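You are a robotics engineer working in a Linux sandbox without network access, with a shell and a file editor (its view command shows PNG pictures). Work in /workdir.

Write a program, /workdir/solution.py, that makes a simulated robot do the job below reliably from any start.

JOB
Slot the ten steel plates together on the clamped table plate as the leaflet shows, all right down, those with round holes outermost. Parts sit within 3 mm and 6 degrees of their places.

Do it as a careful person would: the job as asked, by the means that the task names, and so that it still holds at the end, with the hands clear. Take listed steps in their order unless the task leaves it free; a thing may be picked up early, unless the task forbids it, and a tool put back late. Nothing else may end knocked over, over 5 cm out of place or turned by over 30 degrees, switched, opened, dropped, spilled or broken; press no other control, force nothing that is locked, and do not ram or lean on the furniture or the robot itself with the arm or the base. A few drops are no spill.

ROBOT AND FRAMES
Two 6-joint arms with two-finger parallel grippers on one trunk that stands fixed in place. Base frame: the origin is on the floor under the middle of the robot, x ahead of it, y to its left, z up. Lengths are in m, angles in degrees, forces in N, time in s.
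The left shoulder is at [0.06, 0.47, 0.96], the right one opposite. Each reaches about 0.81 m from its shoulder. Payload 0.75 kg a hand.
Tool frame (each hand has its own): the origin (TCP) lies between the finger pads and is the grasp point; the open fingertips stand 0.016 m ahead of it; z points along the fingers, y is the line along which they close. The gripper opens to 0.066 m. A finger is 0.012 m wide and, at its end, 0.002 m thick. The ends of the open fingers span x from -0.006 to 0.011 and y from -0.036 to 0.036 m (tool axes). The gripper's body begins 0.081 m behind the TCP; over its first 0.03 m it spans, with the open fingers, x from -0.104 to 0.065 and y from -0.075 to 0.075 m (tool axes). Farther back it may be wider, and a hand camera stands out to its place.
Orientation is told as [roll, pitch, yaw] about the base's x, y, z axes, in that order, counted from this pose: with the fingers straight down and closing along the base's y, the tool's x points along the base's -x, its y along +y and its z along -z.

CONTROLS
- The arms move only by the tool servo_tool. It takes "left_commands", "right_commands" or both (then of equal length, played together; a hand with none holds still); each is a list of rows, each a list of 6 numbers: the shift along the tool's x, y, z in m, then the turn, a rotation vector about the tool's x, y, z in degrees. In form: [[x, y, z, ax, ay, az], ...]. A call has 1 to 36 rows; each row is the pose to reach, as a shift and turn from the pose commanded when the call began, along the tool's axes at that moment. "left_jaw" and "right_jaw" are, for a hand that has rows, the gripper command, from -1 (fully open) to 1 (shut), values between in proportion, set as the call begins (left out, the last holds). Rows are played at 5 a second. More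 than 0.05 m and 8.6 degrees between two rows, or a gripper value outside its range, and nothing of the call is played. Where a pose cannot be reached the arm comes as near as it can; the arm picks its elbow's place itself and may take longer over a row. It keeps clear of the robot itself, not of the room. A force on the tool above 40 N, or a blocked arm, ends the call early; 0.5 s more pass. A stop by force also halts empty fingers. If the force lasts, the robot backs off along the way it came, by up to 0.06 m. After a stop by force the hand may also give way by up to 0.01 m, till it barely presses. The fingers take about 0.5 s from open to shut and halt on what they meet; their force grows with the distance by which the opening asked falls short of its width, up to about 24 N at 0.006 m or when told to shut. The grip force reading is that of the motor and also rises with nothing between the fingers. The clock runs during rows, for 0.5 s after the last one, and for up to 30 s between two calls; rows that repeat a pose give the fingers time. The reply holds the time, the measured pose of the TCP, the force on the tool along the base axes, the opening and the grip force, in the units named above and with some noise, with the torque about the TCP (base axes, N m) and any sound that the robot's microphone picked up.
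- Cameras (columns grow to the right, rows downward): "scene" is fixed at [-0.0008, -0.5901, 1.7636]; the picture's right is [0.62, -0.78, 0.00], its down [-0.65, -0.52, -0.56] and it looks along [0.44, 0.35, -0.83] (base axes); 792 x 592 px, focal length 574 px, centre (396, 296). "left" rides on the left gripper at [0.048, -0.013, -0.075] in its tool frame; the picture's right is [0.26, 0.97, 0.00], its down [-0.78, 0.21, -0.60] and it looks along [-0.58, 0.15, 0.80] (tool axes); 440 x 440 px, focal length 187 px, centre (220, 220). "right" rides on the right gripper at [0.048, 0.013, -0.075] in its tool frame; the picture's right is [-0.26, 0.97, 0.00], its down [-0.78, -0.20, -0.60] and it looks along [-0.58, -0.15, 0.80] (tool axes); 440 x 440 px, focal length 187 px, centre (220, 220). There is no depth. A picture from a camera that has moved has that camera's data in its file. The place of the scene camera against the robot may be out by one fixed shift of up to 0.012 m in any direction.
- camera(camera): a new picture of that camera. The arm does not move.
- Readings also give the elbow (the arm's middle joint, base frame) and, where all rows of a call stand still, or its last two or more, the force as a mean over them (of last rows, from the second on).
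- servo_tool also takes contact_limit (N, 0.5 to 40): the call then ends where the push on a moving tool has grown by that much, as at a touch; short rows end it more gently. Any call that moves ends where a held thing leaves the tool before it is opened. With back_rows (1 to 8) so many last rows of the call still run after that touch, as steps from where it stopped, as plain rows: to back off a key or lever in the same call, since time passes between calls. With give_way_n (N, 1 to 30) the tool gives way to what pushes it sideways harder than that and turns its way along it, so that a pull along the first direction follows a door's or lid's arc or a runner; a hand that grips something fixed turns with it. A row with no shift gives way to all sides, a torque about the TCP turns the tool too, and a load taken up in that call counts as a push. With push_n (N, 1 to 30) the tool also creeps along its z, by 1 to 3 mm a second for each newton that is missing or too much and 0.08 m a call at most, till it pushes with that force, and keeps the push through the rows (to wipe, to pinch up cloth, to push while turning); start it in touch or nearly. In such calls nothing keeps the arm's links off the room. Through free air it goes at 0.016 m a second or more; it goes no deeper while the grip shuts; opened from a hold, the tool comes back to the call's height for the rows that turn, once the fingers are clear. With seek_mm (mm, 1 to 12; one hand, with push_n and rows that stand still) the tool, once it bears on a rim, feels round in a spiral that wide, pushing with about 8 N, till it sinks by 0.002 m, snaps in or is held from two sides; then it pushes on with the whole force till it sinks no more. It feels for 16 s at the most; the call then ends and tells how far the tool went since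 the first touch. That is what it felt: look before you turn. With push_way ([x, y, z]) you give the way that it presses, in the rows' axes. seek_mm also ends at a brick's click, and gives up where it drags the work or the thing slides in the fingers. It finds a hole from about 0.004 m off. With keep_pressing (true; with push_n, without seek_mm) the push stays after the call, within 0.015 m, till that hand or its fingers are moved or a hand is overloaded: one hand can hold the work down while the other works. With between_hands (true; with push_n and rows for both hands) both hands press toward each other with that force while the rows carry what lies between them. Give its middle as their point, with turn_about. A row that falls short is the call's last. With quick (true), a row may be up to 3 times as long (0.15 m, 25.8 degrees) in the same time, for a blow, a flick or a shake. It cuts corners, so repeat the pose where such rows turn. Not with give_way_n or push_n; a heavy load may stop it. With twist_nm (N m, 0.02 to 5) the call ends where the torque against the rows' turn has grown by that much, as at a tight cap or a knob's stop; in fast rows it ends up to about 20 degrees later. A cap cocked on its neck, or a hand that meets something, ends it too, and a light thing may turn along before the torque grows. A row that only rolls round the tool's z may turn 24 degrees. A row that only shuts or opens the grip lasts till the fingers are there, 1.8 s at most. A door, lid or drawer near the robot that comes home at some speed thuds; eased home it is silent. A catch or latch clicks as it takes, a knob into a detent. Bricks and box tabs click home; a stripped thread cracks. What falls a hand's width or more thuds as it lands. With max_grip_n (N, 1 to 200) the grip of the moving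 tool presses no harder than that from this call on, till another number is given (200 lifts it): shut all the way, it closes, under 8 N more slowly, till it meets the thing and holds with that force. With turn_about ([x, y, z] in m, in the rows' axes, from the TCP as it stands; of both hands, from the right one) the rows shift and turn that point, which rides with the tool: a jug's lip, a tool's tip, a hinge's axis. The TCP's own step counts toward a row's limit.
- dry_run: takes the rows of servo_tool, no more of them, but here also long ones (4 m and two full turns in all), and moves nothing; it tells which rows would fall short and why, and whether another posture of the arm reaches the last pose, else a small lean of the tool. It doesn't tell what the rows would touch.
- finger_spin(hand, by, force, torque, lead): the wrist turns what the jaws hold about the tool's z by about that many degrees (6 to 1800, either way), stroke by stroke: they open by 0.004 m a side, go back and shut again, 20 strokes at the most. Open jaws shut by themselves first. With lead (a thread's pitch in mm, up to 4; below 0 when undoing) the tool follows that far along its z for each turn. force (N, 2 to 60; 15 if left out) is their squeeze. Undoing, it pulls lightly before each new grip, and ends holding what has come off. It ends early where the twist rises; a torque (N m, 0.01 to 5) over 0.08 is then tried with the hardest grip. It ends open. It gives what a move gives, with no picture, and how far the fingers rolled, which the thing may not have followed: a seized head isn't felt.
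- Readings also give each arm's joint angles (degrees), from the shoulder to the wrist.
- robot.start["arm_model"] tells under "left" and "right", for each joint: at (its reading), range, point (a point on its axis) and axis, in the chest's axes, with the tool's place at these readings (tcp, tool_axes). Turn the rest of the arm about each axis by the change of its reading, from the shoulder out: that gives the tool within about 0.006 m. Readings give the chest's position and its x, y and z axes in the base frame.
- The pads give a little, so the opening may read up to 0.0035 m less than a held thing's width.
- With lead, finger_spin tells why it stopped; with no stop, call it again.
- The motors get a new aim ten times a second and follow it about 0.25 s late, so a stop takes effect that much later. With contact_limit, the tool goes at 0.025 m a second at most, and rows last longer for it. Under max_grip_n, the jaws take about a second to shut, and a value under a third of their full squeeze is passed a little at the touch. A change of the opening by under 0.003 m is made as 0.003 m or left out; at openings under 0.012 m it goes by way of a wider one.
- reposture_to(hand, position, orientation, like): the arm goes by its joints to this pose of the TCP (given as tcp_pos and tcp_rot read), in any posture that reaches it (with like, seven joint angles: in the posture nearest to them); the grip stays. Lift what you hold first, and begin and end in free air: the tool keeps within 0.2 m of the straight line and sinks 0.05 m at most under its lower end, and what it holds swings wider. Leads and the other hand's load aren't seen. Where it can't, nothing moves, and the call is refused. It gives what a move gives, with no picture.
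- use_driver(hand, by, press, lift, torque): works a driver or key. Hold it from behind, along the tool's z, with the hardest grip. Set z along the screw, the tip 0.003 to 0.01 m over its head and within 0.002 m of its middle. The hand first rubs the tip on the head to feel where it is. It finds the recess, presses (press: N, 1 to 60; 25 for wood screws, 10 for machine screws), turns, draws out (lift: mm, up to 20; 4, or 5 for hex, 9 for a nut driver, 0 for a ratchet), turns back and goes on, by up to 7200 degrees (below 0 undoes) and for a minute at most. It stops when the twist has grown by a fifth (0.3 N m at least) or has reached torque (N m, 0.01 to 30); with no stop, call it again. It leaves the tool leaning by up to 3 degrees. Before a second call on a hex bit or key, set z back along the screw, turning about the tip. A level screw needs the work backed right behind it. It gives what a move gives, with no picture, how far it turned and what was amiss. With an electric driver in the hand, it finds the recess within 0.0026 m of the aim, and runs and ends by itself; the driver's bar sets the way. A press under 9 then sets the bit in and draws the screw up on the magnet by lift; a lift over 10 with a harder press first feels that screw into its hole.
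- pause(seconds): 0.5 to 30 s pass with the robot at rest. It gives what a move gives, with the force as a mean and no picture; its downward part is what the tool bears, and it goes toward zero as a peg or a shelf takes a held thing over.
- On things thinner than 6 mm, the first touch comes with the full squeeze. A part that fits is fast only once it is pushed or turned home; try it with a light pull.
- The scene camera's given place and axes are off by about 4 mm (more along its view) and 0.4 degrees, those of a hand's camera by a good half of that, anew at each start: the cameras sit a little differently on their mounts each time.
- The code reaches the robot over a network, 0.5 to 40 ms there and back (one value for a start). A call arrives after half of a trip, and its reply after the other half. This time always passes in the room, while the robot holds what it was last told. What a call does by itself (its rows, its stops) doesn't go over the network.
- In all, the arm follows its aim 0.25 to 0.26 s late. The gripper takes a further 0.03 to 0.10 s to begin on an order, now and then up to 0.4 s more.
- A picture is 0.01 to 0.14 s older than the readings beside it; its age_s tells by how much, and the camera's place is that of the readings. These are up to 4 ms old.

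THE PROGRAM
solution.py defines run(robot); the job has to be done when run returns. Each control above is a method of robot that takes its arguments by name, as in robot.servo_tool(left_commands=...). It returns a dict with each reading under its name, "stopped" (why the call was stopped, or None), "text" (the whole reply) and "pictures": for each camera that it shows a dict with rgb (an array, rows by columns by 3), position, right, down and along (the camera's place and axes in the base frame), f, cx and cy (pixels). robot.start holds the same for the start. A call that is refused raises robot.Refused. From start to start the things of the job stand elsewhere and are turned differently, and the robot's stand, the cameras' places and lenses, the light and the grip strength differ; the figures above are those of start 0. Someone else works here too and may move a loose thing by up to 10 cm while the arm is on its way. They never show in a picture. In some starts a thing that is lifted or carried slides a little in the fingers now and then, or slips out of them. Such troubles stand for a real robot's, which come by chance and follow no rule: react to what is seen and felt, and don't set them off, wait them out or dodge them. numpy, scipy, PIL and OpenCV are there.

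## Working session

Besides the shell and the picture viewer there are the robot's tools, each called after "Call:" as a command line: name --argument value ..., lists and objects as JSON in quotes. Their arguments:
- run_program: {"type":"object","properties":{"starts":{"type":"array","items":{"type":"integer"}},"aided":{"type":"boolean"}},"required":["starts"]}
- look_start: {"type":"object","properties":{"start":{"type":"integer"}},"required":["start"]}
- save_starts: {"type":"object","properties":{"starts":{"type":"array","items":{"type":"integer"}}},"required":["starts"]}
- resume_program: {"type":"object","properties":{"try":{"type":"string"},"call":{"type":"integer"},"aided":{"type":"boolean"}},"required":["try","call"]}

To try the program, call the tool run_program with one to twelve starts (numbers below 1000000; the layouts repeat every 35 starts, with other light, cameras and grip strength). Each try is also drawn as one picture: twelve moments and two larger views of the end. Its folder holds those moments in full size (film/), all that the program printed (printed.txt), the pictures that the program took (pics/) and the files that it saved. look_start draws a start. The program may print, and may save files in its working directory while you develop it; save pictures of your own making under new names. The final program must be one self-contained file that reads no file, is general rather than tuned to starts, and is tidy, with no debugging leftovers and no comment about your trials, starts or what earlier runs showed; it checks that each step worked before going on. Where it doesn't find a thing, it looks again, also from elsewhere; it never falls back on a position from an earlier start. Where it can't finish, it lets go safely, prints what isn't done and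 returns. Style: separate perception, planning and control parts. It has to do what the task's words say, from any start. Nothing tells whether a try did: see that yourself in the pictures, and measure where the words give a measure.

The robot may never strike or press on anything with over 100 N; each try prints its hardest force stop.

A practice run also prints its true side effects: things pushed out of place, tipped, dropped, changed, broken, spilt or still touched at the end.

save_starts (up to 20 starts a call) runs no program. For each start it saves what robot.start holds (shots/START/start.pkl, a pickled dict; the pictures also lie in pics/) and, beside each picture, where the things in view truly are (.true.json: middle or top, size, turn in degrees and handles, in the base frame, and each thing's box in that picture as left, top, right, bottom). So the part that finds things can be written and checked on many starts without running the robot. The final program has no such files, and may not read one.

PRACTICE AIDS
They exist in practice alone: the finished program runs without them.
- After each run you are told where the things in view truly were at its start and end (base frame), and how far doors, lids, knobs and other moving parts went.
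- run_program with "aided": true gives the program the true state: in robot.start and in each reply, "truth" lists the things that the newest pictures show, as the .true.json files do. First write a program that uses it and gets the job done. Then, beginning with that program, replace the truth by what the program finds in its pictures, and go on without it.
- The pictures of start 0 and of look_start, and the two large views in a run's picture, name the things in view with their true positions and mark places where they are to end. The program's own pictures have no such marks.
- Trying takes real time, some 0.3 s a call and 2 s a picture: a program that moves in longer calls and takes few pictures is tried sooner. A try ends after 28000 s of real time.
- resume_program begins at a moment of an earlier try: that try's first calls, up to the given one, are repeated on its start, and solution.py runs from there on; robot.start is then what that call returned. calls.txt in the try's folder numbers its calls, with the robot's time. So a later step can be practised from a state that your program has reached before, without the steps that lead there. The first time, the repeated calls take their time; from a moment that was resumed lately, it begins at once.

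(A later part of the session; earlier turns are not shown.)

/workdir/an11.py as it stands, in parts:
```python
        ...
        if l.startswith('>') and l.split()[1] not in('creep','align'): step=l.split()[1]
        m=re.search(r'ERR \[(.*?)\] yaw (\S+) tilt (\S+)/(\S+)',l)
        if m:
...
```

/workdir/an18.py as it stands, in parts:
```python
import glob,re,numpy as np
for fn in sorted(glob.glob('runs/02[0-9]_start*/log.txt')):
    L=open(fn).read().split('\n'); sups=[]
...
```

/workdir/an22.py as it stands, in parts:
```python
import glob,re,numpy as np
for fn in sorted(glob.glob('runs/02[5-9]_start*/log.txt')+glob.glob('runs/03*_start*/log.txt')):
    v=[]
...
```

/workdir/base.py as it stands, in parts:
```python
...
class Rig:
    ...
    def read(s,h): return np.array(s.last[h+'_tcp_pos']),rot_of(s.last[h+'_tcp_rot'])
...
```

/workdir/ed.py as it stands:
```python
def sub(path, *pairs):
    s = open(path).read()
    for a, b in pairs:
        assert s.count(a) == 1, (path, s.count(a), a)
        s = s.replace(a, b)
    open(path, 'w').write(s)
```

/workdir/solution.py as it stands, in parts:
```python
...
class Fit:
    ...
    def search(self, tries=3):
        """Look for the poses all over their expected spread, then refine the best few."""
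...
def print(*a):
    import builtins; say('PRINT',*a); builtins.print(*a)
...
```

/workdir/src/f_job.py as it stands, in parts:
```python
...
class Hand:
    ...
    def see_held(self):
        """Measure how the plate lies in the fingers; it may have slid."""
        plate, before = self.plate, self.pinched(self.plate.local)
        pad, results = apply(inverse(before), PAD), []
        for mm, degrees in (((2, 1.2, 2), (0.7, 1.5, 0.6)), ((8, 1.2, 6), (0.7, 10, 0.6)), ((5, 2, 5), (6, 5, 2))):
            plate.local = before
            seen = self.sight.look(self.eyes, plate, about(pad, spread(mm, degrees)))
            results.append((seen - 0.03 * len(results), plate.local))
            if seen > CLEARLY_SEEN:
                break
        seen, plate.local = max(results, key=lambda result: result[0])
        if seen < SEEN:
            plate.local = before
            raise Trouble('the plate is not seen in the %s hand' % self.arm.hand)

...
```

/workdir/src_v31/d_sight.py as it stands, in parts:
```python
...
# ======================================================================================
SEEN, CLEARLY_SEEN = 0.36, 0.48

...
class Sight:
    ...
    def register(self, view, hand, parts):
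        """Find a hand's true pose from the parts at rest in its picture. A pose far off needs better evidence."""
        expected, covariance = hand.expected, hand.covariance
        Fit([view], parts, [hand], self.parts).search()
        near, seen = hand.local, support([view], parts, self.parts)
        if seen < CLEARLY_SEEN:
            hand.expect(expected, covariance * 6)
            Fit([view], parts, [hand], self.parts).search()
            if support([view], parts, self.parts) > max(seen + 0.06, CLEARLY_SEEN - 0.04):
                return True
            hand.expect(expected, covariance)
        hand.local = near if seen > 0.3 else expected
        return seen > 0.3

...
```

View /workdir/v/a.png

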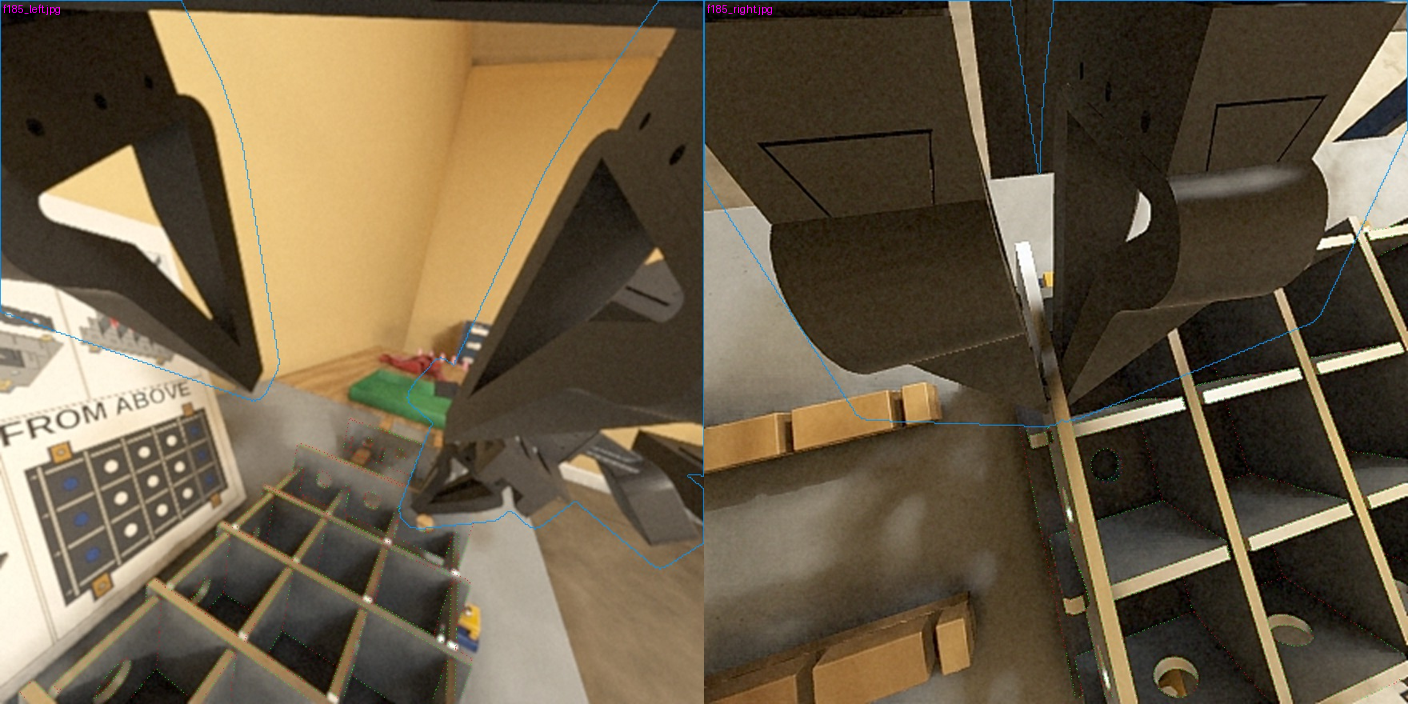

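```bash
cd /workdir && cat > ed1.py <<'EOF'
exec(open('ed.py').read())
sub('src/d_sight.py',('SEEN, CLEARLY_SEEN = 0.36, 0.48','FAINTLY_SEEN, SEEN, CLEARLY_SEEN = 0.30, 0.36, 0.48'),
('''        hand.local = near if seen > 0.3 else expected
        return seen > 0.3''','''        hand.local = near if seen > FAINTLY_SEEN else expected
        return seen > FAINTLY_SEEN'''))
sub('src/f_job.py',('''        if seen < SEEN:
            plate.local = before''','''        if seen < FAINTLY_SEEN:
            plate.local = before'''))
EOF
python3 ed1.py; ./mk.sh; awk 'length>120' src/*.py; cp -r src src_v32
```

```text
imports
```

Call:
run_program --starts '[29,33,9,43,44,45,46,47,48,49]' --aided true

```text
start 29: the program ran to its end; ended at 1892 s after 737 calls; force stops 0; side effects: none; picture: runs/032_start29/film.png
truly, at the start (base frame, m): long holed plate middle [0.606, 0.31, 0.77], turned -90.0 degrees; long plain rib middle [0.502, 0.31, 0.77], turned -90.0 degrees; long plain rib middle [0.658, 0.31, 0.77], turned -90.0 degrees; long holed plate middle [0.554, 0.31, 0.77], turned -90.0 degrees; short holed plate middle [0.58, -0.277, 0.773], turned 0.0 degrees; short plain rib middle [0.58, -0.185, 0.773], turned 0.0 degrees; short plain rib middle [0.58, -0.231, 0.773], turned 0.0 degrees; short plain rib middle [0.58, -0.323, 0.773], turned 0.0 degrees; short plain rib middle [0.58, -0.415, 0.773], turned 0.0 degrees; short holed plate middle [0.58, -0.369, 0.773], turned 0.0 degrees
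truly, at the end (base frame, m): long holed plate middle [0.655, 0.005, 0.776], turned -90.0 degrees; long plain rib middle [0.555, 0.005, 0.776], turned -90.0 degrees; long plain rib middle [0.605, 0.005, 0.776], turned -90.0 degrees; long holed plate middle [0.505, 0.005, 0.776], turned -90.0 degrees; short holed plate middle [0.58, 0.131, 0.779], turned 0.0 degrees; short plain rib middle [0.58, -0.02, 0.779], turned 0.0 degrees; short plain rib middle [0.58, 0.03, 0.779], turned 0.0 degrees; short plain rib middle [0.58, 0.08, 0.779], turned 0.0 degrees; short plain rib middle [0.58, -0.07, 0.779], turned 0.0 degrees; short holed plate middle [0.579, -0.12, 0.779], turned 0.0 degrees; green tray middle [0.6, -0.625, 0.757], turned -90.0 degrees; red tray middle [0.48, 0.67, 0.752], turned -90.0 degrees
Looking again, since the left arm was stopped: stopped in row 7 (left hand): the held thing left the tool; the commanded pose is now the measured one
Looking again, since the plate is not where it was
Looking again, since the left arm was stopped: stopped in row 5 (left hand): the held thing left the tool; the commanded pose is now the measured one
All ten plates are slotted in and right down.

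start 33: the program ran to its end; ended at 1849 s after 737 calls; force stops 0; side effects: none; picture: runs/032_start33/film.png
truly, at the start (base frame, m): long holed plate middle [0.606, 0.31, 0.77], turned -90.0 degrees; long plain rib middle [0.502, 0.31, 0.77], turned -90.0 degrees; long plain rib middle [0.658, 0.31, 0.77], turned -90.0 degrees; long holed plate middle [0.554, 0.31, 0.77], turned -90.0 degrees; short holed plate middle [0.58, -0.277, 0.773], turned 0.0 degrees; short plain rib middle [0.58, -0.185, 0.773], turned 0.0 degrees; short plain rib middle [0.58, -0.231, 0.773], turned 0.0 degrees; short plain rib middle [0.58, -0.323, 0.773], turned 0.0 degrees; short plain rib middle [0.58, -0.415, 0.773], turned 0.0 degrees; short holed plate middle [0.58, -0.369, 0.773], turned 0.0 degrees
truly, at the end (base frame, m): long holed plate middle [0.655, 0.005, 0.776], turned -90.0 degrees; long plain rib middle [0.555, 0.005, 0.776], turned -90.0 degrees; long plain rib middle [0.605, 0.005, 0.776], turned -90.0 degrees; long holed plate middle [0.505, 0.005, 0.776], turned -90.0 degrees; short holed plate middle [0.579, 0.13, 0.779], turned 0.0 degrees; short plain rib middle [0.58, -0.02, 0.779], turned 0.0 degrees; short plain rib middle [0.58, 0.03, 0.779], turned 0.0 degrees; short plain rib middle [0.58, 0.08, 0.779], turned 0.0 degrees; short plain rib middle [0.58, -0.07, 0.779], turned 0.0 degrees; short holed plate middle [0.58, -0.12, 0.779], turned 0.0 degrees; red tray middle [0.48, 0.67, 0.752], turned -90.0 degrees
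Looking again, since the left arm was stopped: stopped in row 6 (left hand): the held thing left the tool; the commanded pose is now the measured one
Looking again, since the left arm was stopped: stopped in row 8 (left hand): the held thing left the tool; the commanded pose is now the measured one
All ten plates are slotted in and right down.

start 9: the program ran to its end; ended at 1227 s after 645 calls; force stops 0; side effects: none; picture: runs/032_start9/film.png
truly, at the start (base frame, m): long holed plate middle [0.606, 0.31, 0.77], turned -90.0 degrees; long plain rib middle [0.502, 0.31, 0.77], turned -90.0 degrees; long plain rib middle [0.658, 0.31, 0.77], turned -90.0 degrees; long holed plate middle [0.554, 0.31, 0.77], turned -90.0 degrees; short holed plate middle [0.58, -0.277, 0.773], turned 0.0 degrees; short plain rib middle [0.58, -0.185, 0.773], turned 0.0 degrees; short plain rib middle [0.58, -0.231, 0.773], turned 0.0 degrees; short plain rib middle [0.58, -0.323, 0.773], turned 0.0 degrees; short plain rib middle [0.58, -0.415, 0.773], turned 0.0 degrees; short holed plate middle [0.58, -0.369, 0.773], turned 0.0 degrees; green tray middle [0.6, -0.625, 0.757], turned -90.0 degrees
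truly, at the end (base frame, m): long holed plate middle [0.655, 0.005, 0.776], turned -90.0 degrees; long plain rib middle [0.555, 0.005, 0.776], turned -90.0 degrees; long plain rib middle [0.605, 0.005, 0.776], turned -90.0 degrees; long holed plate middle [0.505, 0.005, 0.776], turned -90.0 degrees; short holed plate middle [0.581, 0.13, 0.779], turned 0.0 degrees; short plain rib middle [0.58, -0.02, 0.779], turned 0.0 degrees; short plain rib middle [0.58, 0.03, 0.779], turned 0.0 degrees; short plain rib middle [0.58, 0.08, 0.779], turned 0.0 degrees; short plain rib middle [0.58, -0.07, 0.779], turned 0.0 degrees; short holed plate middle [0.58, -0.12, 0.779], turned 0.0 degrees; green tray middle [0.6, -0.625, 0.757], turned -90.0 degrees
All ten plates are slotted in and right down.

start 43: the program ran to its end; ended at 1351 s after 650 calls; force stops 0; side effects: none; picture: runs/032_start43/film.png
truly, at the start (base frame, m): long holed plate middle [0.606, 0.31, 0.77], turned -90.0 degrees; long plain rib middle [0.502, 0.31, 0.77], turned -90.0 degrees; long plain rib middle [0.658, 0.31, 0.77], turned -90.0 degrees; long holed plate middle [0.554, 0.31, 0.77], turned -90.0 degrees; short holed plate middle [0.58, -0.277, 0.773], turned 0.0 degrees; short plain rib middle [0.58, -0.185, 0.773], turned 0.0 degrees; short plain rib middle [0.58, -0.231, 0.773], turned 0.0 degrees; short plain rib middle [0.58, -0.323, 0.773], turned 0.0 degrees; short plain rib middle [0.58, -0.415, 0.773], turned 0.0 degrees; short holed plate middle [0.58, -0.369, 0.773], turned 0.0 degrees; green tray middle [0.6, -0.625, 0.757], turned -90.0 degrees
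truly, at the end (base frame, m): long holed plate middle [0.655, 0.005, 0.776], turned -90.0 degrees; long plain rib middle [0.555, 0.005, 0.776], turned -90.0 degrees; long plain rib middle [0.605, 0.005, 0.776], turned -90.0 degrees; long holed plate middle [0.505, 0.005, 0.776], turned -90.0 degrees; short holed plate middle [0.58, 0.13, 0.779], turned 0.0 degrees; short plain rib middle [0.58, -0.02, 0.779], turned 0.0 degrees; short plain rib middle [0.58, 0.03, 0.779], turned 0.0 degrees; short plain rib middle [0.58, 0.08, 0.779], turned 0.0 degrees; short plain rib middle [0.58, -0.07, 0.779], turned 0.0 degrees; short holed plate middle [0.58, -0.12, 0.779], turned 0.0 degrees
Looking again, since the left arm was stopped: stopped in row 6 (left hand): the held thing left the tool; the commanded pose is now the measured one
Looking again, since the left arm was stopped: stopped in row 5 (left hand): the held thing left the tool; the commanded pose is now the measured one
All ten plates are slotted in and right down.

start 44: the program ran to its end; ended at 2875 s after 521 calls; force stops 0; side effects: none; picture: runs/032_start44/film.png
truly, at the start (base frame, m): long holed plate middle [0.606, 0.31, 0.77], turned -90.0 degrees; long plain rib middle [0.502, 0.31, 0.77], turned -90.0 degrees; long plain rib middle [0.658, 0.31, 0.77], turned -90.0 degrees; long holed plate middle [0.554, 0.31, 0.77], turned -90.0 degrees; short holed plate middle [0.58, -0.277, 0.773], turned 0.0 degrees; short plain rib middle [0.58, -0.185, 0.773], turned 0.0 degrees; short plain rib middle [0.58, -0.231, 0.773], turned 0.0 degrees; short plain rib middle [0.58, -0.323, 0.773], turned 0.0 degrees; short plain rib middle [0.58, -0.415, 0.773], turned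 0.0 degrees; short holed plate middle [0.58, -0.369, 0.773], turned 0.0 degrees
truly, at the end (base frame, m): long holed plate middle [0.586, 0.31, 0.762], turned -90.0 degrees; long plain rib middle [0.555, 0.005, 0.776], turned -90.0 degrees; long plain rib middle [0.605, 0.005, 0.776], turned -90.0 degrees; long holed plate middle [0.655, 0.005, 0.776], turned -90.0 degrees; short holed plate middle [0.58, -0.277, 0.773], turned 0.0 degrees; short plain rib middle [0.58, -0.185, 0.773], turned 0.0 degrees; short plain rib middle [0.58, -0.231, 0.773], turned 0.0 degrees; short plain rib middle [0.58, -0.323, 0.773], turned 0.0 degrees; short plain rib middle [0.58, -0.415, 0.773], turned 0.0 degrees; short holed plate middle [0.58, -0.369, 0.773], turned 0.0 degrees
Looking again, since the left arm was stopped: stopped in row 4 (left hand): the held thing left the tool; the commanded pose is now the measured one
Looking again, since a place is out of the right arm's reach
Looking again, since a place is out of the right arm's reach
Looking again, since a place is out of the right arm's reach
Giving up, since a place is out of the right arm's reach
Not done: 7 plates are not slotted in, and 0 are not right down.

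start 45: the program ran to its end; ended at 1093 s after 570 calls; force stops 0; side effects: none; picture: runs/032_start45/film.png
truly, at the start (base frame, m): long holed plate middle [0.606, 0.31, 0.77], turned -90.0 degrees; long plain rib middle [0.502, 0.31, 0.77], turned -90.0 degrees; long plain rib middle [0.658, 0.31, 0.77], turned -90.0 degrees; long holed plate middle [0.554, 0.31, 0.77], turned -90.0 degrees; short holed plate middle [0.58, -0.277, 0.773], turned 0.0 degrees; short plain rib middle [0.58, -0.185, 0.773], turned 0.0 degrees; short plain rib middle [0.58, -0.231, 0.773], turned 0.0 degrees; short plain rib middle [0.58, -0.323, 0.773], turned 0.0 degrees; short plain rib middle [0.58, -0.415, 0.773], turned 0.0 degrees; short holed plate middle [0.58, -0.369, 0.773], turned 0.0 degrees; green tray middle [0.6, -0.625, 0.757], turned -90.0 degrees
truly, at the end (base frame, m): long holed plate middle [0.655, 0.005, 0.776], turned -90.0 degrees; long plain rib middle [0.555, 0.006, 0.776], turned -90.0 degrees; long plain rib middle [0.605, 0.005, 0.776], turned -90.0 degrees; long holed plate middle [0.505, 0.006, 0.776], turned -90.0 degrees; short holed plate middle [0.58, 0.13, 0.779], turned 0.0 degrees; short plain rib middle [0.58, -0.02, 0.779], turned 0.0 degrees; short plain rib middle [0.58, 0.031, 0.779], turned 0.0 degrees; short plain rib middle [0.58, 0.081, 0.779], turned 0.0 degrees; short plain rib middle [0.58, -0.07, 0.779], turned 0.0 degrees; short holed plate middle [0.58, -0.12, 0.779], turned 0.0 degrees
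All ten plates are slotted in and right down.

start 46: the program ran to its end; ended at 1932 s after 761 calls; force stops 0; side effects: none; picture: runs/032_start46/film.png
truly, at the start (base frame, m): long holed plate middle [0.606, 0.31, 0.77], turned -90.0 degrees; long plain rib middle [0.502, 0.31, 0.77], turned -90.0 degrees; long plain rib middle [0.658, 0.31, 0.77], turned -90.0 degrees; long holed plate middle [0.554, 0.31, 0.77], turned -90.0 degrees; short holed plate middle [0.58, -0.277, 0.773], turned 0.0 degrees; short plain rib middle [0.58, -0.185, 0.773], turned 0.0 degrees; short plain rib middle [0.58, -0.231, 0.773], turned 0.0 degrees; short plain rib middle [0.58, -0.323, 0.773], turned 0.0 degrees; short plain rib middle [0.58, -0.415, 0.773], turned 0.0 degrees; short holed plate middle [0.58, -0.369, 0.773], turned 0.0 degrees; green tray middle [0.6, -0.625, 0.757], turned -90.0 degrees
truly, at the end (base frame, m): long holed plate middle [0.655, 0.005, 0.776], turned -90.0 degrees; long plain rib middle [0.555, 0.005, 0.776], turned -90.0 degrees; long plain rib middle [0.605, 0.005, 0.776], turned -90.0 degrees; long holed plate middle [0.505, 0.005, 0.776], turned -90.0 degrees; short holed plate middle [0.58, 0.131, 0.779], turned 0.0 degrees; short plain rib middle [0.58, -0.019, 0.779], turned 0.0 degrees; short plain rib middle [0.58, 0.03, 0.779], turned 0.0 degrees; short plain rib middle [0.58, 0.081, 0.779], turned 0.0 degrees; short plain rib middle [0.58, -0.07, 0.779], turned 0.0 degrees; short holed plate middle [0.58, -0.12, 0.779], turned 0.0 degrees; green tray middle [0.6, -0.625, 0.757], turned -90.0 degrees
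Looking again, since the left arm was stopped: stopped in row 6 (left hand): the held thing left the tool; the commanded pose is now the measured one
All ten plates are slotted in and right down.

start 47: the program ran to its end; ended at 1300 s after 662 calls; force stops 0; side effects: none; picture: runs/032_start47/film.png
truly, at the start (base frame, m): long holed plate middle [0.606, 0.31, 0.77], turned -90.0 degrees; long plain rib middle [0.502, 0.31, 0.77], turned -90.0 degrees; long plain rib middle [0.658, 0.31, 0.77], turned -90.0 degrees; long holed plate middle [0.554, 0.31, 0.77], turned -90.0 degrees; short holed plate middle [0.58, -0.277, 0.773], turned 0.0 degrees; short plain rib middle [0.58, -0.185, 0.773], turned 0.0 degrees; short plain rib middle [0.58, -0.231, 0.773], turned 0.0 degrees; short plain rib middle [0.58, -0.323, 0.773], turned 0.0 degrees; short plain rib middle [0.58, -0.415, 0.773], turned 0.0 degrees; short holed plate middle [0.58, -0.369, 0.773], turned 0.0 degrees; green tray middle [0.6, -0.625, 0.757], turned -90.0 degrees
truly, at the end (base frame, m): long holed plate middle [0.655, 0.005, 0.776], turned -90.0 degrees; long plain rib middle [0.555, 0.005, 0.776], turned -90.0 degrees; long plain rib middle [0.605, 0.005, 0.776], turned -90.0 degrees; long holed plate middle [0.505, 0.005, 0.776], turned -90.0 degrees; short holed plate middle [0.58, 0.13, 0.779], turned 0.0 degrees; short plain rib middle [0.58, -0.02, 0.779], turned 0.0 degrees; short plain rib middle [0.58, 0.03, 0.779], turned 0.0 degrees; short plain rib middle [0.58, 0.08, 0.779], turned 0.0 degrees; short plain rib middle [0.58, -0.07, 0.779], turned 0.0 degrees; short holed plate middle [0.58, -0.12, 0.779], turned 0.0 degrees
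All ten plates are slotted in and right down.

start 48: the program ran to its end; ended at 1166 s after 604 calls; force stops 0; side effects: none; picture: runs/032_start48/film.png
truly, at the start (base frame, m): long holed plate middle [0.606, 0.31, 0.77], turned -90.0 degrees; long plain rib middle [0.502, 0.31, 0.77], turned -90.0 degrees; long plain rib middle [0.658, 0.31, 0.77], turned -90.0 degrees; long holed plate middle [0.554, 0.31, 0.77], turned -90.0 degrees; short holed plate middle [0.58, -0.277, 0.773], turned 0.0 degrees; short plain rib middle [0.58, -0.185, 0.773], turned 0.0 degrees; short plain rib middle [0.58, -0.231, 0.773], turned 0.0 degrees; short plain rib middle [0.58, -0.323, 0.773], turned 0.0 degrees; short plain rib middle [0.58, -0.415, 0.773], turned 0.0 degrees; short holed plate middle [0.58, -0.369, 0.773], turned 0.0 degrees
truly, at the end (base frame, m): long holed plate middle [0.655, 0.005, 0.776], turned -90.0 degrees; long plain rib middle [0.555, 0.005, 0.776], turned -90.0 degrees; long plain rib middle [0.605, 0.005, 0.776], turned -90.0 degrees; long holed plate middle [0.505, 0.005, 0.776], turned -90.0 degrees; short holed plate middle [0.579, 0.13, 0.779], turned 0.0 degrees; short plain rib middle [0.58, -0.02, 0.779], turned 0.0 degrees; short plain rib middle [0.58, 0.031, 0.779], turned 0.0 degrees; short plain rib middle [0.58, 0.081, 0.779], turned 0.0 degrees; short plain rib middle [0.58, -0.07, 0.779], turned 0.0 degrees; short holed plate middle [0.58, -0.12, 0.779], turned 0.0 degrees
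All ten plates are slotted in and right down.

start 49: the program ran to its end; ended at 1410 s after 337 calls; force stops 0; side effects: none; picture: runs/032_start49/film.png
truly, at the start (base frame, m): long holed plate middle [0.606, 0.31, 0.77], turned -90.0 degrees; long plain rib middle [0.502, 0.31, 0.77], turned -90.0 degrees; long plain rib middle [0.658, 0.31, 0.77], turned -90.0 degrees; long holed plate middle [0.554, 0.31, 0.77], turned -90.0 degrees; short holed plate middle [0.58, -0.277, 0.773], turned 0.0 degrees; short plain rib middle [0.58, -0.185, 0.773], turned 0.0 degrees; short plain rib middle [0.58, -0.231, 0.773], turned 0.0 degrees; short plain rib middle [0.58, -0.323, 0.773], turned 0.0 degrees; short plain rib middle [0.58, -0.415, 0.773], turned 0.0 degrees; short holed plate middle [0.58, -0.369, 0.773], turned 0.0 degrees
truly, at the end (base frame, m): long holed plate middle [0.625, 0.313, 0.762], turned -90.0 degrees; long plain rib middle [0.555, 0.005, 0.776], turned -90.0 degrees; long plain rib middle [0.605, 0.005, 0.776], turned -90.0 degrees; long holed plate middle [0.655, 0.005, 0.776], turned -90.0 degrees; short holed plate middle [0.58, -0.277, 0.773], turned 0.0 degrees; short plain rib middle [0.58, -0.185, 0.773], turned 0.0 degrees; short plain rib middle [0.58, -0.231, 0.773], turned 0.0 degrees; short plain rib middle [0.58, -0.323, 0.773], turned 0.0 degrees; short plain rib middle [0.58, -0.415, 0.773], turned 0.0 degrees; short holed plate middle [0.58, -0.369, 0.773], turned 0.0 degrees; green tray middle [0.6, -0.625, 0.757], turned -90.0 degrees
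Looking again, since the left arm was stopped: stopped in row 6 (left hand): the held thing left the tool; the commanded pose is now the measured one
Looking again, since the left arm was stopped: stopped in row 8 (left hand): the held thing left the tool; the commanded pose is now the measured one
Giving up, since the next plate is not found standing
Not done: 7 plates are not slotted in, and 0 are not right down.
```

```bash
cd /workdir; for s in 44 49; do echo == $s; grep -n "=== plate\|STOPPED\|PRINT" runs/032_start$s/log.txt | cut -c1-200; done
```

```text
== 44
21:=== plate [0.65 0.3  0.74] to [ 0.6  -0.01  0.75] call 23
75:=== plate [0.49 0.3  0.74] to [ 0.55 -0.01  0.75] call 68
121:=== plate [0.6  0.3  0.74] to [ 0.65 -0.01  0.75] call 105
135:   STOPPED call 115 time_s: 291.4
148:PRINT Looking again, since the left arm was stopped: stopped in row 4 (left hand): the held thing left the tool; the commanded pose is now the measured one
217:=== plate [0.55 0.3  0.74] to [ 0.65 -0.01  0.75] call 183
322:=== plate [ 0.71 -0.11  0.75] to [ 0.5  -0.01  0.75] call 276
324:PRINT Looking again, since a place is out of the right arm's reach
383:=== plate [ 0.71 -0.11  0.75] to [ 0.5  -0.01  0.75] call 343
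385:PRINT Looking again, since a place is out of the right arm's reach
446:=== plate [ 0.71 -0.11  0.75] to [ 0.5  -0.01  0.75] call 407
448:PRINT Looking again, since a place is out of the right arm's reach
553:=== plate [ 0.71 -0.11  0.75] to [ 0.5  -0.01  0.75] call 521
555:PRINT Giving up, since a place is out of the right arm's reach
558:PRINT Not done: 7 plates are not slotted in, and 0 are not right down.
== 49
21:=== plate [0.65 0.31 0.74] to [0.6  0.   0.75] call 23
73:=== plate [0.5  0.31 0.74] to [0.55 0.   0.75] call 67
117:=== plate [0.6  0.31 0.74] to [0.65 0.   0.75] call 102
129:   STOPPED call 110 time_s: 277.8
141:PRINT Looking again, since the left arm was stopped: stopped in row 6 (left hand): the held thing left the tool; the commanded pose is now the measured one
172:=== plate [0.6  0.31 0.74] to [0.65 0.   0.75] call 146
184:   STOPPED call 155 time_s: 426.2
196:PRINT Looking again, since the left arm was stopped: stopped in row 8 (left hand): the held thing left the tool; the commanded pose is now the measured one
256:=== plate [0.55 0.31 0.74] to [0.65 0.   0.75] call 221
382:PRINT Giving up, since the next plate is not found standing
385:PRINT Not done: 7 plates are not slotted in, and 0 are not right down.
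```

View /workdir/runs/032_start44/film.png

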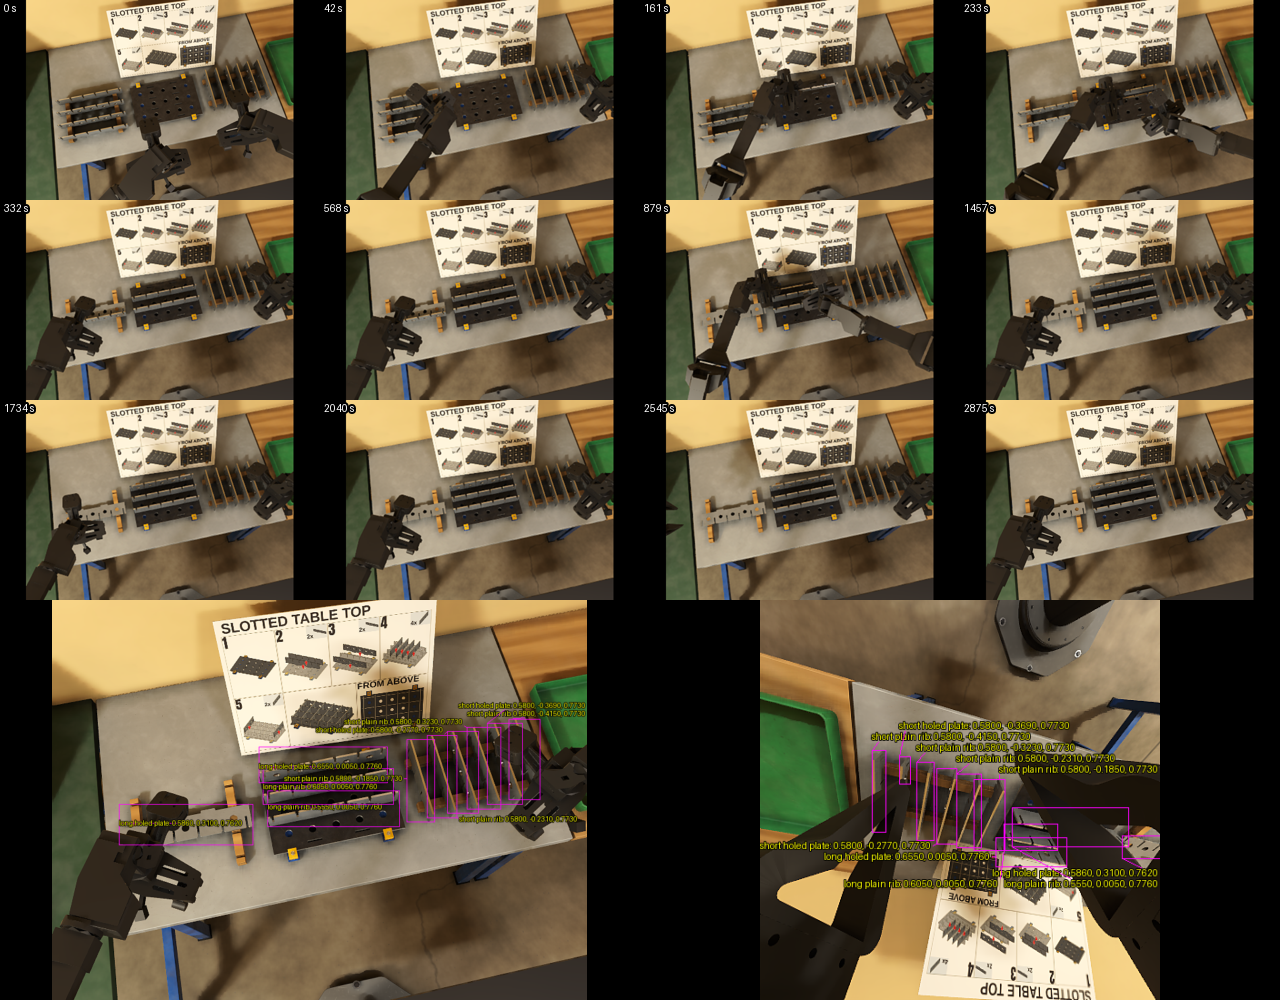

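```bash
cd /workdir && sed -n 121,160p runs/032_start44/log.txt | cut -c1-220; echo; sed -n 117,146p runs/032_start49/log.txt | cut -c1-220;  sed -n 172,204p runs/032_start49/log.txt | cut -c1-220
```

```text
=== plate [0.6  0.3  0.74] to [ 0.65 -0.01  0.75] call 105
> reach_for c105
   go l [-4.1  0.3 -6.7  0.2  0.6 -0.2] q [ 3. 49. 65. 33. 68. 77.] F [-10.2, -0.4, 2.4] w 0.0196
#31 c107  l surprise [ 0.2 -0.3  0.5  0.  -0.2  0. ] sup 0.60
      plate moved [-0.4  0.2  0.2 -0.4 -0.   0. ] sup [0.56] off [304.9  49.7  -5.5  -0.3   0.    0.1] tabs [[51.6, -11.5], [51.8, -11.5]] ERR [-0.9 -0.1  0.5] yaw 0.1 tilt 0.3/0
   go l [-0.5  1.8 -1.1  0.3  0.1 -0. ] q [ 3. 51. 64. 33. 66. 76.] F [-7.2, 1.1, 3.0] w 0.0196
#32 c109  l surprise [ 0.1 -0.2  0.1 -0.1 -0.1  0.1] sup 0.59
      plate moved [ 0.1 -0.1 -0.4 -0.2 -0.  -0. ] sup [0.55] off [305.   49.7  -5.8  -0.6  -0.    0.1] tabs [[51.5, -11.9], [51.7, -11.8]] ERR [-0.9 -0.   0.2] yaw 0.1 tilt 0.6/0
   go l [-0.4  0.3 -0.3  0.2 -0.   0.2] q [ 3. 53. 64. 34. 65. 75.] F [-5.4, 1.1, 3.4] w 0.0196
> close_on c110
#33 c112 GLANCE [-0.   0.4  0.1 -0.1  0.  -0. ] sup 0.53
> carry c112
   go l [ 0.6  0.8  1.   0.2 -0.1 -0.2] q [ 3. 49. 64. 33. 68. 77.] F [0.9, 0.2, -9.1] w 0.004
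#34 c114 GLANCE [ 0.6 -0.1 -0.1  0.1  1.7  0.2] sup 0.58
   STOPPED call 115 time_s: 291.4
left_tcp_pos: [0.6075, 0.339, 0.8817]
left_tcp_rot: [-4.2, 30.9, 85.8]
left_wrist_force: [1.4, -1.4, 0.5]
left_moment: [0.02, -0.04, 0.0]
left_width: 0.0
left_gripper_force: 25.2
left_joint angles: [2.9, 44.3, 0.0, 61.3, 32.5, 73.1, 80.5]
left_elbow: [0.312, 0.457, 1.1329]
right_tcp_pos: [0.4089, -0.2883, 0.9929]
right_tcp_rot: [0.7, 2.4, 29.0]
right_wrist_force: [-1.1, -0.8, -0.7]
r
PRINT Looking again, since the left arm was stopped: stopped in row 4 (left hand): the held thing left the tool; the commanded pose is now the measured one
> take_stock c115
> let_go c115
> retreat c116
   go l [ 3.2  0.1 14.9 -0.  -1.7 -0.1] q [ 3. 43. 60. 32. 74. 81.] F [-0.2, -0.7, -4.6] w 0.013
> retreat c119
#35 c123  l surprise [ 2.2  1.8 -0.2  0.1  0.2 -0. ] sup 0.52 r surprise [ 0.3 -2.   0.5  0.2  0.  -0.2] sup 0.64
   FAULT [ 0.65 -0.01  0.75] [  0.   0.   0. -11.  -0.   0.]
> find_plates c123
#36 c127  l surprise [-1.3 -1.   0.8  0.2 -0.2 -0. ] sup 0.65
#37 c129  l surprise [-1.1 -1.2 -0.3  0.5 -0.5  0.3] sup 0.59
#38 c131  l surprise [ 0.3 -0.3  0.4  0.   0.   0.1] sup 0.52
#39 c133  l surprise [-0.5 -1.1 -0.4  0.2 -0.3  0.1] sup 0.56

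=== plate [0.6  0.31 0.74] to [0.65 0.   0.75] call 102
> reach_for c102
   go l [-1.4  0.9 -0.1  0.   0.1 -0.1] q [ 3. 49. 62. 33. 71. 77.] F [1.3, -0.3, 3.0] w 0.0196
#28 c104  l surprise [-0.4 -0.2 -0.1  0.1 -0.1  0.1] sup 0.72
      plate moved [-0.2  0.1  0.  -0.3  0.   0. ] sup [0.67] off [305.   49.6  -5.6  -0.3   0.    0.1] tabs [[51.5, -11.6], [51.6, -11.6]] ERR [-0.7 -0.   0.4] yaw 0.1 tilt 0.3/0
   go l [-1.1  1.  -0.4  0.2  0.2  0.3] q [ 3. 51. 63. 33. 69. 76.] F [2.4, 0.3, 3.0] w 0.0196
#29 c106  l surprise [-0.1 -0.  -0.3 -0.  -0.1  0.1] sup 0.73
      plate moved [ 0.  -0.1 -0.1 -0.1 -0.  -0. ] sup [0.66] off [305.   49.5  -5.8  -0.4  -0.    0.1] tabs [[51.4, -11.8], [51.5, -11.8]] ERR [-0.6 -0.   0.2] yaw 0.1 tilt 0.4/0
   go l [-1.2  0.5 -2.4  0.1  0.3  0.1] q [ 3. 53. 62. 33. 68. 75.] F [-12.0, 1.5, 2.6] w 0.0196
> close_on c107
#30 c109 GLANCE [ 0.   0.   0.  -0.1  0.  -0.1] sup 0.67
> carry c109
   STOPPED call 110 time_s: 277.8
left_tcp_pos: [0.6057, 0.3379, 0.8308]
left_tcp_rot: [-2.4, 30.8, 84.7]
left_wrist_force: [-10.1, 1.1, -1.5]
left_moment: [-0.02, -0.23, 0.14]
left_width: 0.0
left_gripper_force: 25.9
left_joint angles: [3.1, 49.7, 0.0, 61.1, 32.9, 71.0, 76.9]
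left_elbow: [0.327, 0.4551, 1.1089]
right_tcp_pos: [0.4061, -0.3077, 0.9902]
right_tcp_rot: [1.0, 2.8, 30.1]
right_wrist_force: [0.7, 0.3, 0.7
PRINT Looking again, since the left arm was stopped: stopped in row 6 (left hand): the held thing left the tool; the commanded pose is now the measured one
> take_stock c110
> let_go c110
> retreat c111
   go l [ 1.9 -1.4 12.9 -0.3 -1.2 -0.2] q [ 3. 44. 57. 32. 78. 81.] F [-0.5, -0.4, -5.6] w 0.013
> retreat c114
=== plate [0.6  0.31 0.74] to [0.65 0.   0.75] call 146
> reach_for c146
   go l [-0.1 -0.  -0.1  0.3  0.  -0.1] q [ 3. 49. 61. 32. 72. 77.] F [4.8, -0.5, 3.2] w 0.0196
#42 c149  l surprise [-0.3 -0.2  0.3  0.1 -0.1 -0. ] sup 0.72
      plate moved [-0.3  0.  -0.1 -0.2 -0.1  0. ] sup [0.68] off [305.   50.1  -5.4  -0.2  -0.1   0. ] tabs [[52.0, -11.5], [52.1, -11.3]] ERR [-0.2 -0.   0.6] yaw 0.0 tilt 0.3/0
   go l [ 1.3  0.7 -0.6  0.3  0.   0. ] q [ 3. 51. 62. 33. 70. 76.] F [3.8, -0.1, 1.3] w 0.0196
#43 c151  l surprise [ 0.1 -0.2  0.2  0.  -0.   0. ] sup 0.75
      plate moved [ 0.  -0.2 -0.  -0.1  0.1 -0. ] sup [0.65] off [305.   49.9  -5.4  -0.3   0.    0. ] tabs [[51.8, -11.4], [51.9, -11.4]] ERR [-0.   0.   0.6] yaw 0.0 tilt 0.3/0
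   go l [ 0.3 -0.6  0.7 -0.2 -0.1 -0.2] q [ 3. 53. 62. 34. 68. 74.] F [2.8, -0.5, 2.5] w 0.0196
> close_on c152
#44 c154 GLANCE [ 0.1  0.   0.   0.3  0.  -0.1] sup 0.66
> carry c154
   STOPPED call 155 time_s: 426.2
left_tcp_pos: [0.6056, 0.3384, 0.8317]
left_tcp_rot: [-2.6, 31.1, 84.3]
left_wrist_force: [-10.5, 0.5, -1.4]
left_mean force: [0.94, -0.36, -4.59]
left_moment: [-0.05, -0.23, 0.11]
left_width: 0.0
left_gripper_force: 25.4
left_joint angles: [2.9, 49.7, 0.0, 61.0, 33.2, 71.3, 76.4]
left_elbow: [0.327, 0.4561, 1.1089]
right_tcp_pos: [0.4043, -0.3062, 0.9916]
right_tcp_rot: [1.4, 3.0, 3
PRINT Looking again, since the left arm was stopped: stopped in row 8 (left hand): the held thing left the tool; the commanded pose is now the measured one
> take_stock c155
> let_go c155
> retreat c156
   go l [ 1.3 -1.2 10.7 -0.4 -1.1 -0.1] q [ 3. 44. 57. 32. 78. 81.] F [-1.2, -0.8, -5.5] w 0.013
> retreat c159
#45 c163  l surprise [ 0.5 -1.2  0.8  0.  -0.2  0.1] sup 0.58 r surprise [-0.7 -1.3 -0.7 -0.3  0.5 -0.2] sup 0.58
   FAULT [0.65 0.   0.75] [ 0.  0.  0. 11.  0. -0.]
> find_plates c163
```

```bash
cd /workdir && cat > an23.py <<'EOF'
import glob,re,numpy as np,collections
tot=collections.Counter(); sl=collections.Counter()
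for fn in sorted(glob.glob('runs/02[0-9]_start*/log.txt')+glob.glob('runs/03*_start*/log.txt')):
    if 'inj' in open(fn.replace('log.txt','solution.py')).read().lower() : tag='(inj)'
    else: tag=''
    L=open(fn).read().split('\n'); kind=None
    for i,l in enumerate(L):
        if l.startswith('=== plate'):
            p=list(map(float,re.search(r'\[(.*?)\]',l)[1].split())); kind='L%.2f'%(round(p[0]/0.05)*0.05) if p[1]>0.2 else 'S'; n=0
        if l.startswith('>'): step=l
        if l.startswith('> close_on'): c0=int(l.split('c')[-1]); n+=1; tot[kind,n>1]+=1
        if 'STOPPED' in l:
            txt='\n'.join(L[i:i+16]); w=re.search(r'left_width: ([\d.]+)',txt); pos=re.search(r'left_tcp_pos: (.*)',txt); why=re.search(r'PRINT.*(row \d+ \(\w+ hand\): .{22})',txt)
            if why and 'held' in why[1]:
                sl[kind,n>1]+=1; print(fn[5:16],tag,kind,n,step,'calls after grip',int(l.split()[2])-c0,'t',l.split()[-1],pos[1],why[1][:18])
for k in sorted(tot): print(k,tot[k],sl[k])
EOF
python3 an23.py; cat inj.py
```

```text
022_start25  L0.60 1 > carry c121 calls after grip 2 t 229.9 [0.6179, 0.3461, 0.8492] row 7 (left hand):
022_start25  S 1 > carry c266 calls after grip 2 t 489.4 [0.4022, 0.297, 1.019] row 7 (right hand)
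024_start13  S 1 > carry c258 calls after grip 2 t 472.4 [0.4138, 0.2999, 0.9875] row 7 (right hand)
024_start19  S 1 > carry c460 calls after grip 2 t 784.2 [0.3961, 0.3059, 0.9858] row 7 (right hand)
025_start17  S 1 > carry c478 calls after grip 4 t 806.3 [0.3914, 0.3053, 0.9969] row 9 (right hand)
025_start17  S 1 > carry c555 calls after grip 2 t 1029.8 [0.3877, 0.3069, 0.9921] row 4 (right hand)
025_start20  S 1 > carry c593 calls after grip 2 t 1034.1 [0.4048, 0.304, 0.9899] row 6 (right hand)
025_start20  S 1 > carry c731 calls after grip 2 t 1284.7 [0.4046, 0.3034, 0.9898] row 8 (right hand)
028_start15  L0.55 1 > carry c170 calls after grip 3 t 345.8 [0.5546, 0.3302, 0.8311] row 8 (left hand):
028_start20  L0.55 1 > carry c187 calls after grip 3 t 363.6 [0.5612, 0.3335, 0.8326] row 7 (left hand):
028_start23  L0.55 1 > stand_up c252 calls after grip 32 t 818.2 [0.4968, 0.027, 0.8024] row 6 (left hand):
028_start25  S 2 > carry c329 calls after grip 3 t 577.6 [0.5407, 0.016, 0.8627] row 8 (left hand):
028_start25  S 1 > carry c444 calls after grip 3 t 1021.0 [0.3976, 0.2959, 1.017] row 7 (right hand)
031_start24  L0.60 1 > carry c126 calls after grip 5 t 510.1 [0.6096, 0.3381, 0.8933] row 5 (left hand):
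031_start24  S 2 > carry c472 calls after grip 3 t 1169.1 [0.5373, 0.0058, 0.8584] row 6 (left hand):
031_start27  S 1 > carry c286 calls after grip 3 t 595.9 [0.4029, 0.2907, 0.9928] row 7 (right hand)
031_start33  L0.65 1 > carry c31 calls after grip 3 t 178.2 [0.6592, 0.3305, 0.8347] row 7 (left hand):
031_start42  S 1 > carry c209 calls after grip 5 t 451.2 [0.3898, 0.2977, 0.985] row 6 (right hand)
032_start29  L0.50 1 > carry c73 calls after grip 3 t 218.8 [0.5037, 0.3281, 0.8295] row 7 (left hand):
032_start29  L0.55 1 > carry c286 calls after grip 5 t 1099.3 [0.555, 0.3281, 0.8859] row 5 (left hand):
032_start33  L0.65 1 > carry c31 calls after grip 8 t 152.7 [0.6205, 0.0991, 0.8684] row 6 (left hand):
032_start33  L0.50 1 > carry c111 calls after grip 3 t 754.1 [0.507, 0.3263, 0.8365] row 8 (left hand):
032_start43  L0.55 1 > carry c187 calls after grip 3 t 400.8 [0.5528, 0.3257, 0.8377] row 6 (left hand):
032_start43  S 2 > carry c565 calls after grip 3 t 1161.6 [0.5344, 0.0019, 0.8655] row 5 (left hand):
032_start44  L0.60 1 > carry c112 calls after grip 5 t 291.4 [0.6075, 0.339, 0.8817] row 4 (left hand):
032_start46  L0.50 1 > carry c111 calls after grip 3 t 615.6 [0.5057, 0.3323, 0.8332] row 6 (left hand):
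032_start49  L0.60 1 > carry c109 calls after grip 3 t 277.8 [0.6057, 0.3379, 0.8308] row 6 (left hand):
032_start49  L0.60 1 > carry c154 calls after grip 3 t 426.2 [0.6056, 0.3384, 0.8317] row 8 (left hand):
('L0.50', False) 56 3
('L0.55', False) 49 5
('L0.55', True) 3 0
('L0.60', False) 56 5
('L0.60', True) 47 0
('L0.65', False) 59 2
('S', False) 230 10
('S', True) 107 3
ONCE={}
def nth(k,n):
    ONCE[k]=ONCE.get(k,0)+1; return ONCE[k]==n
_ss=Hand.slide_since
def ss(h,before):
    s=_ss(h,before); k=len(h.sight.slotted),h.plate.parked
    if nth(k,{(0,False):1,(1,False):2,(2,False):2,(4,False):2,(5,True):1}.get(k,0)): return 0.0091
    return s
Hand.slide_since=ss
_fill=Job.fill
def fill(j,*a):
    if len(j.done)<6: _fill(j,*a)
Job.fill=fill
```

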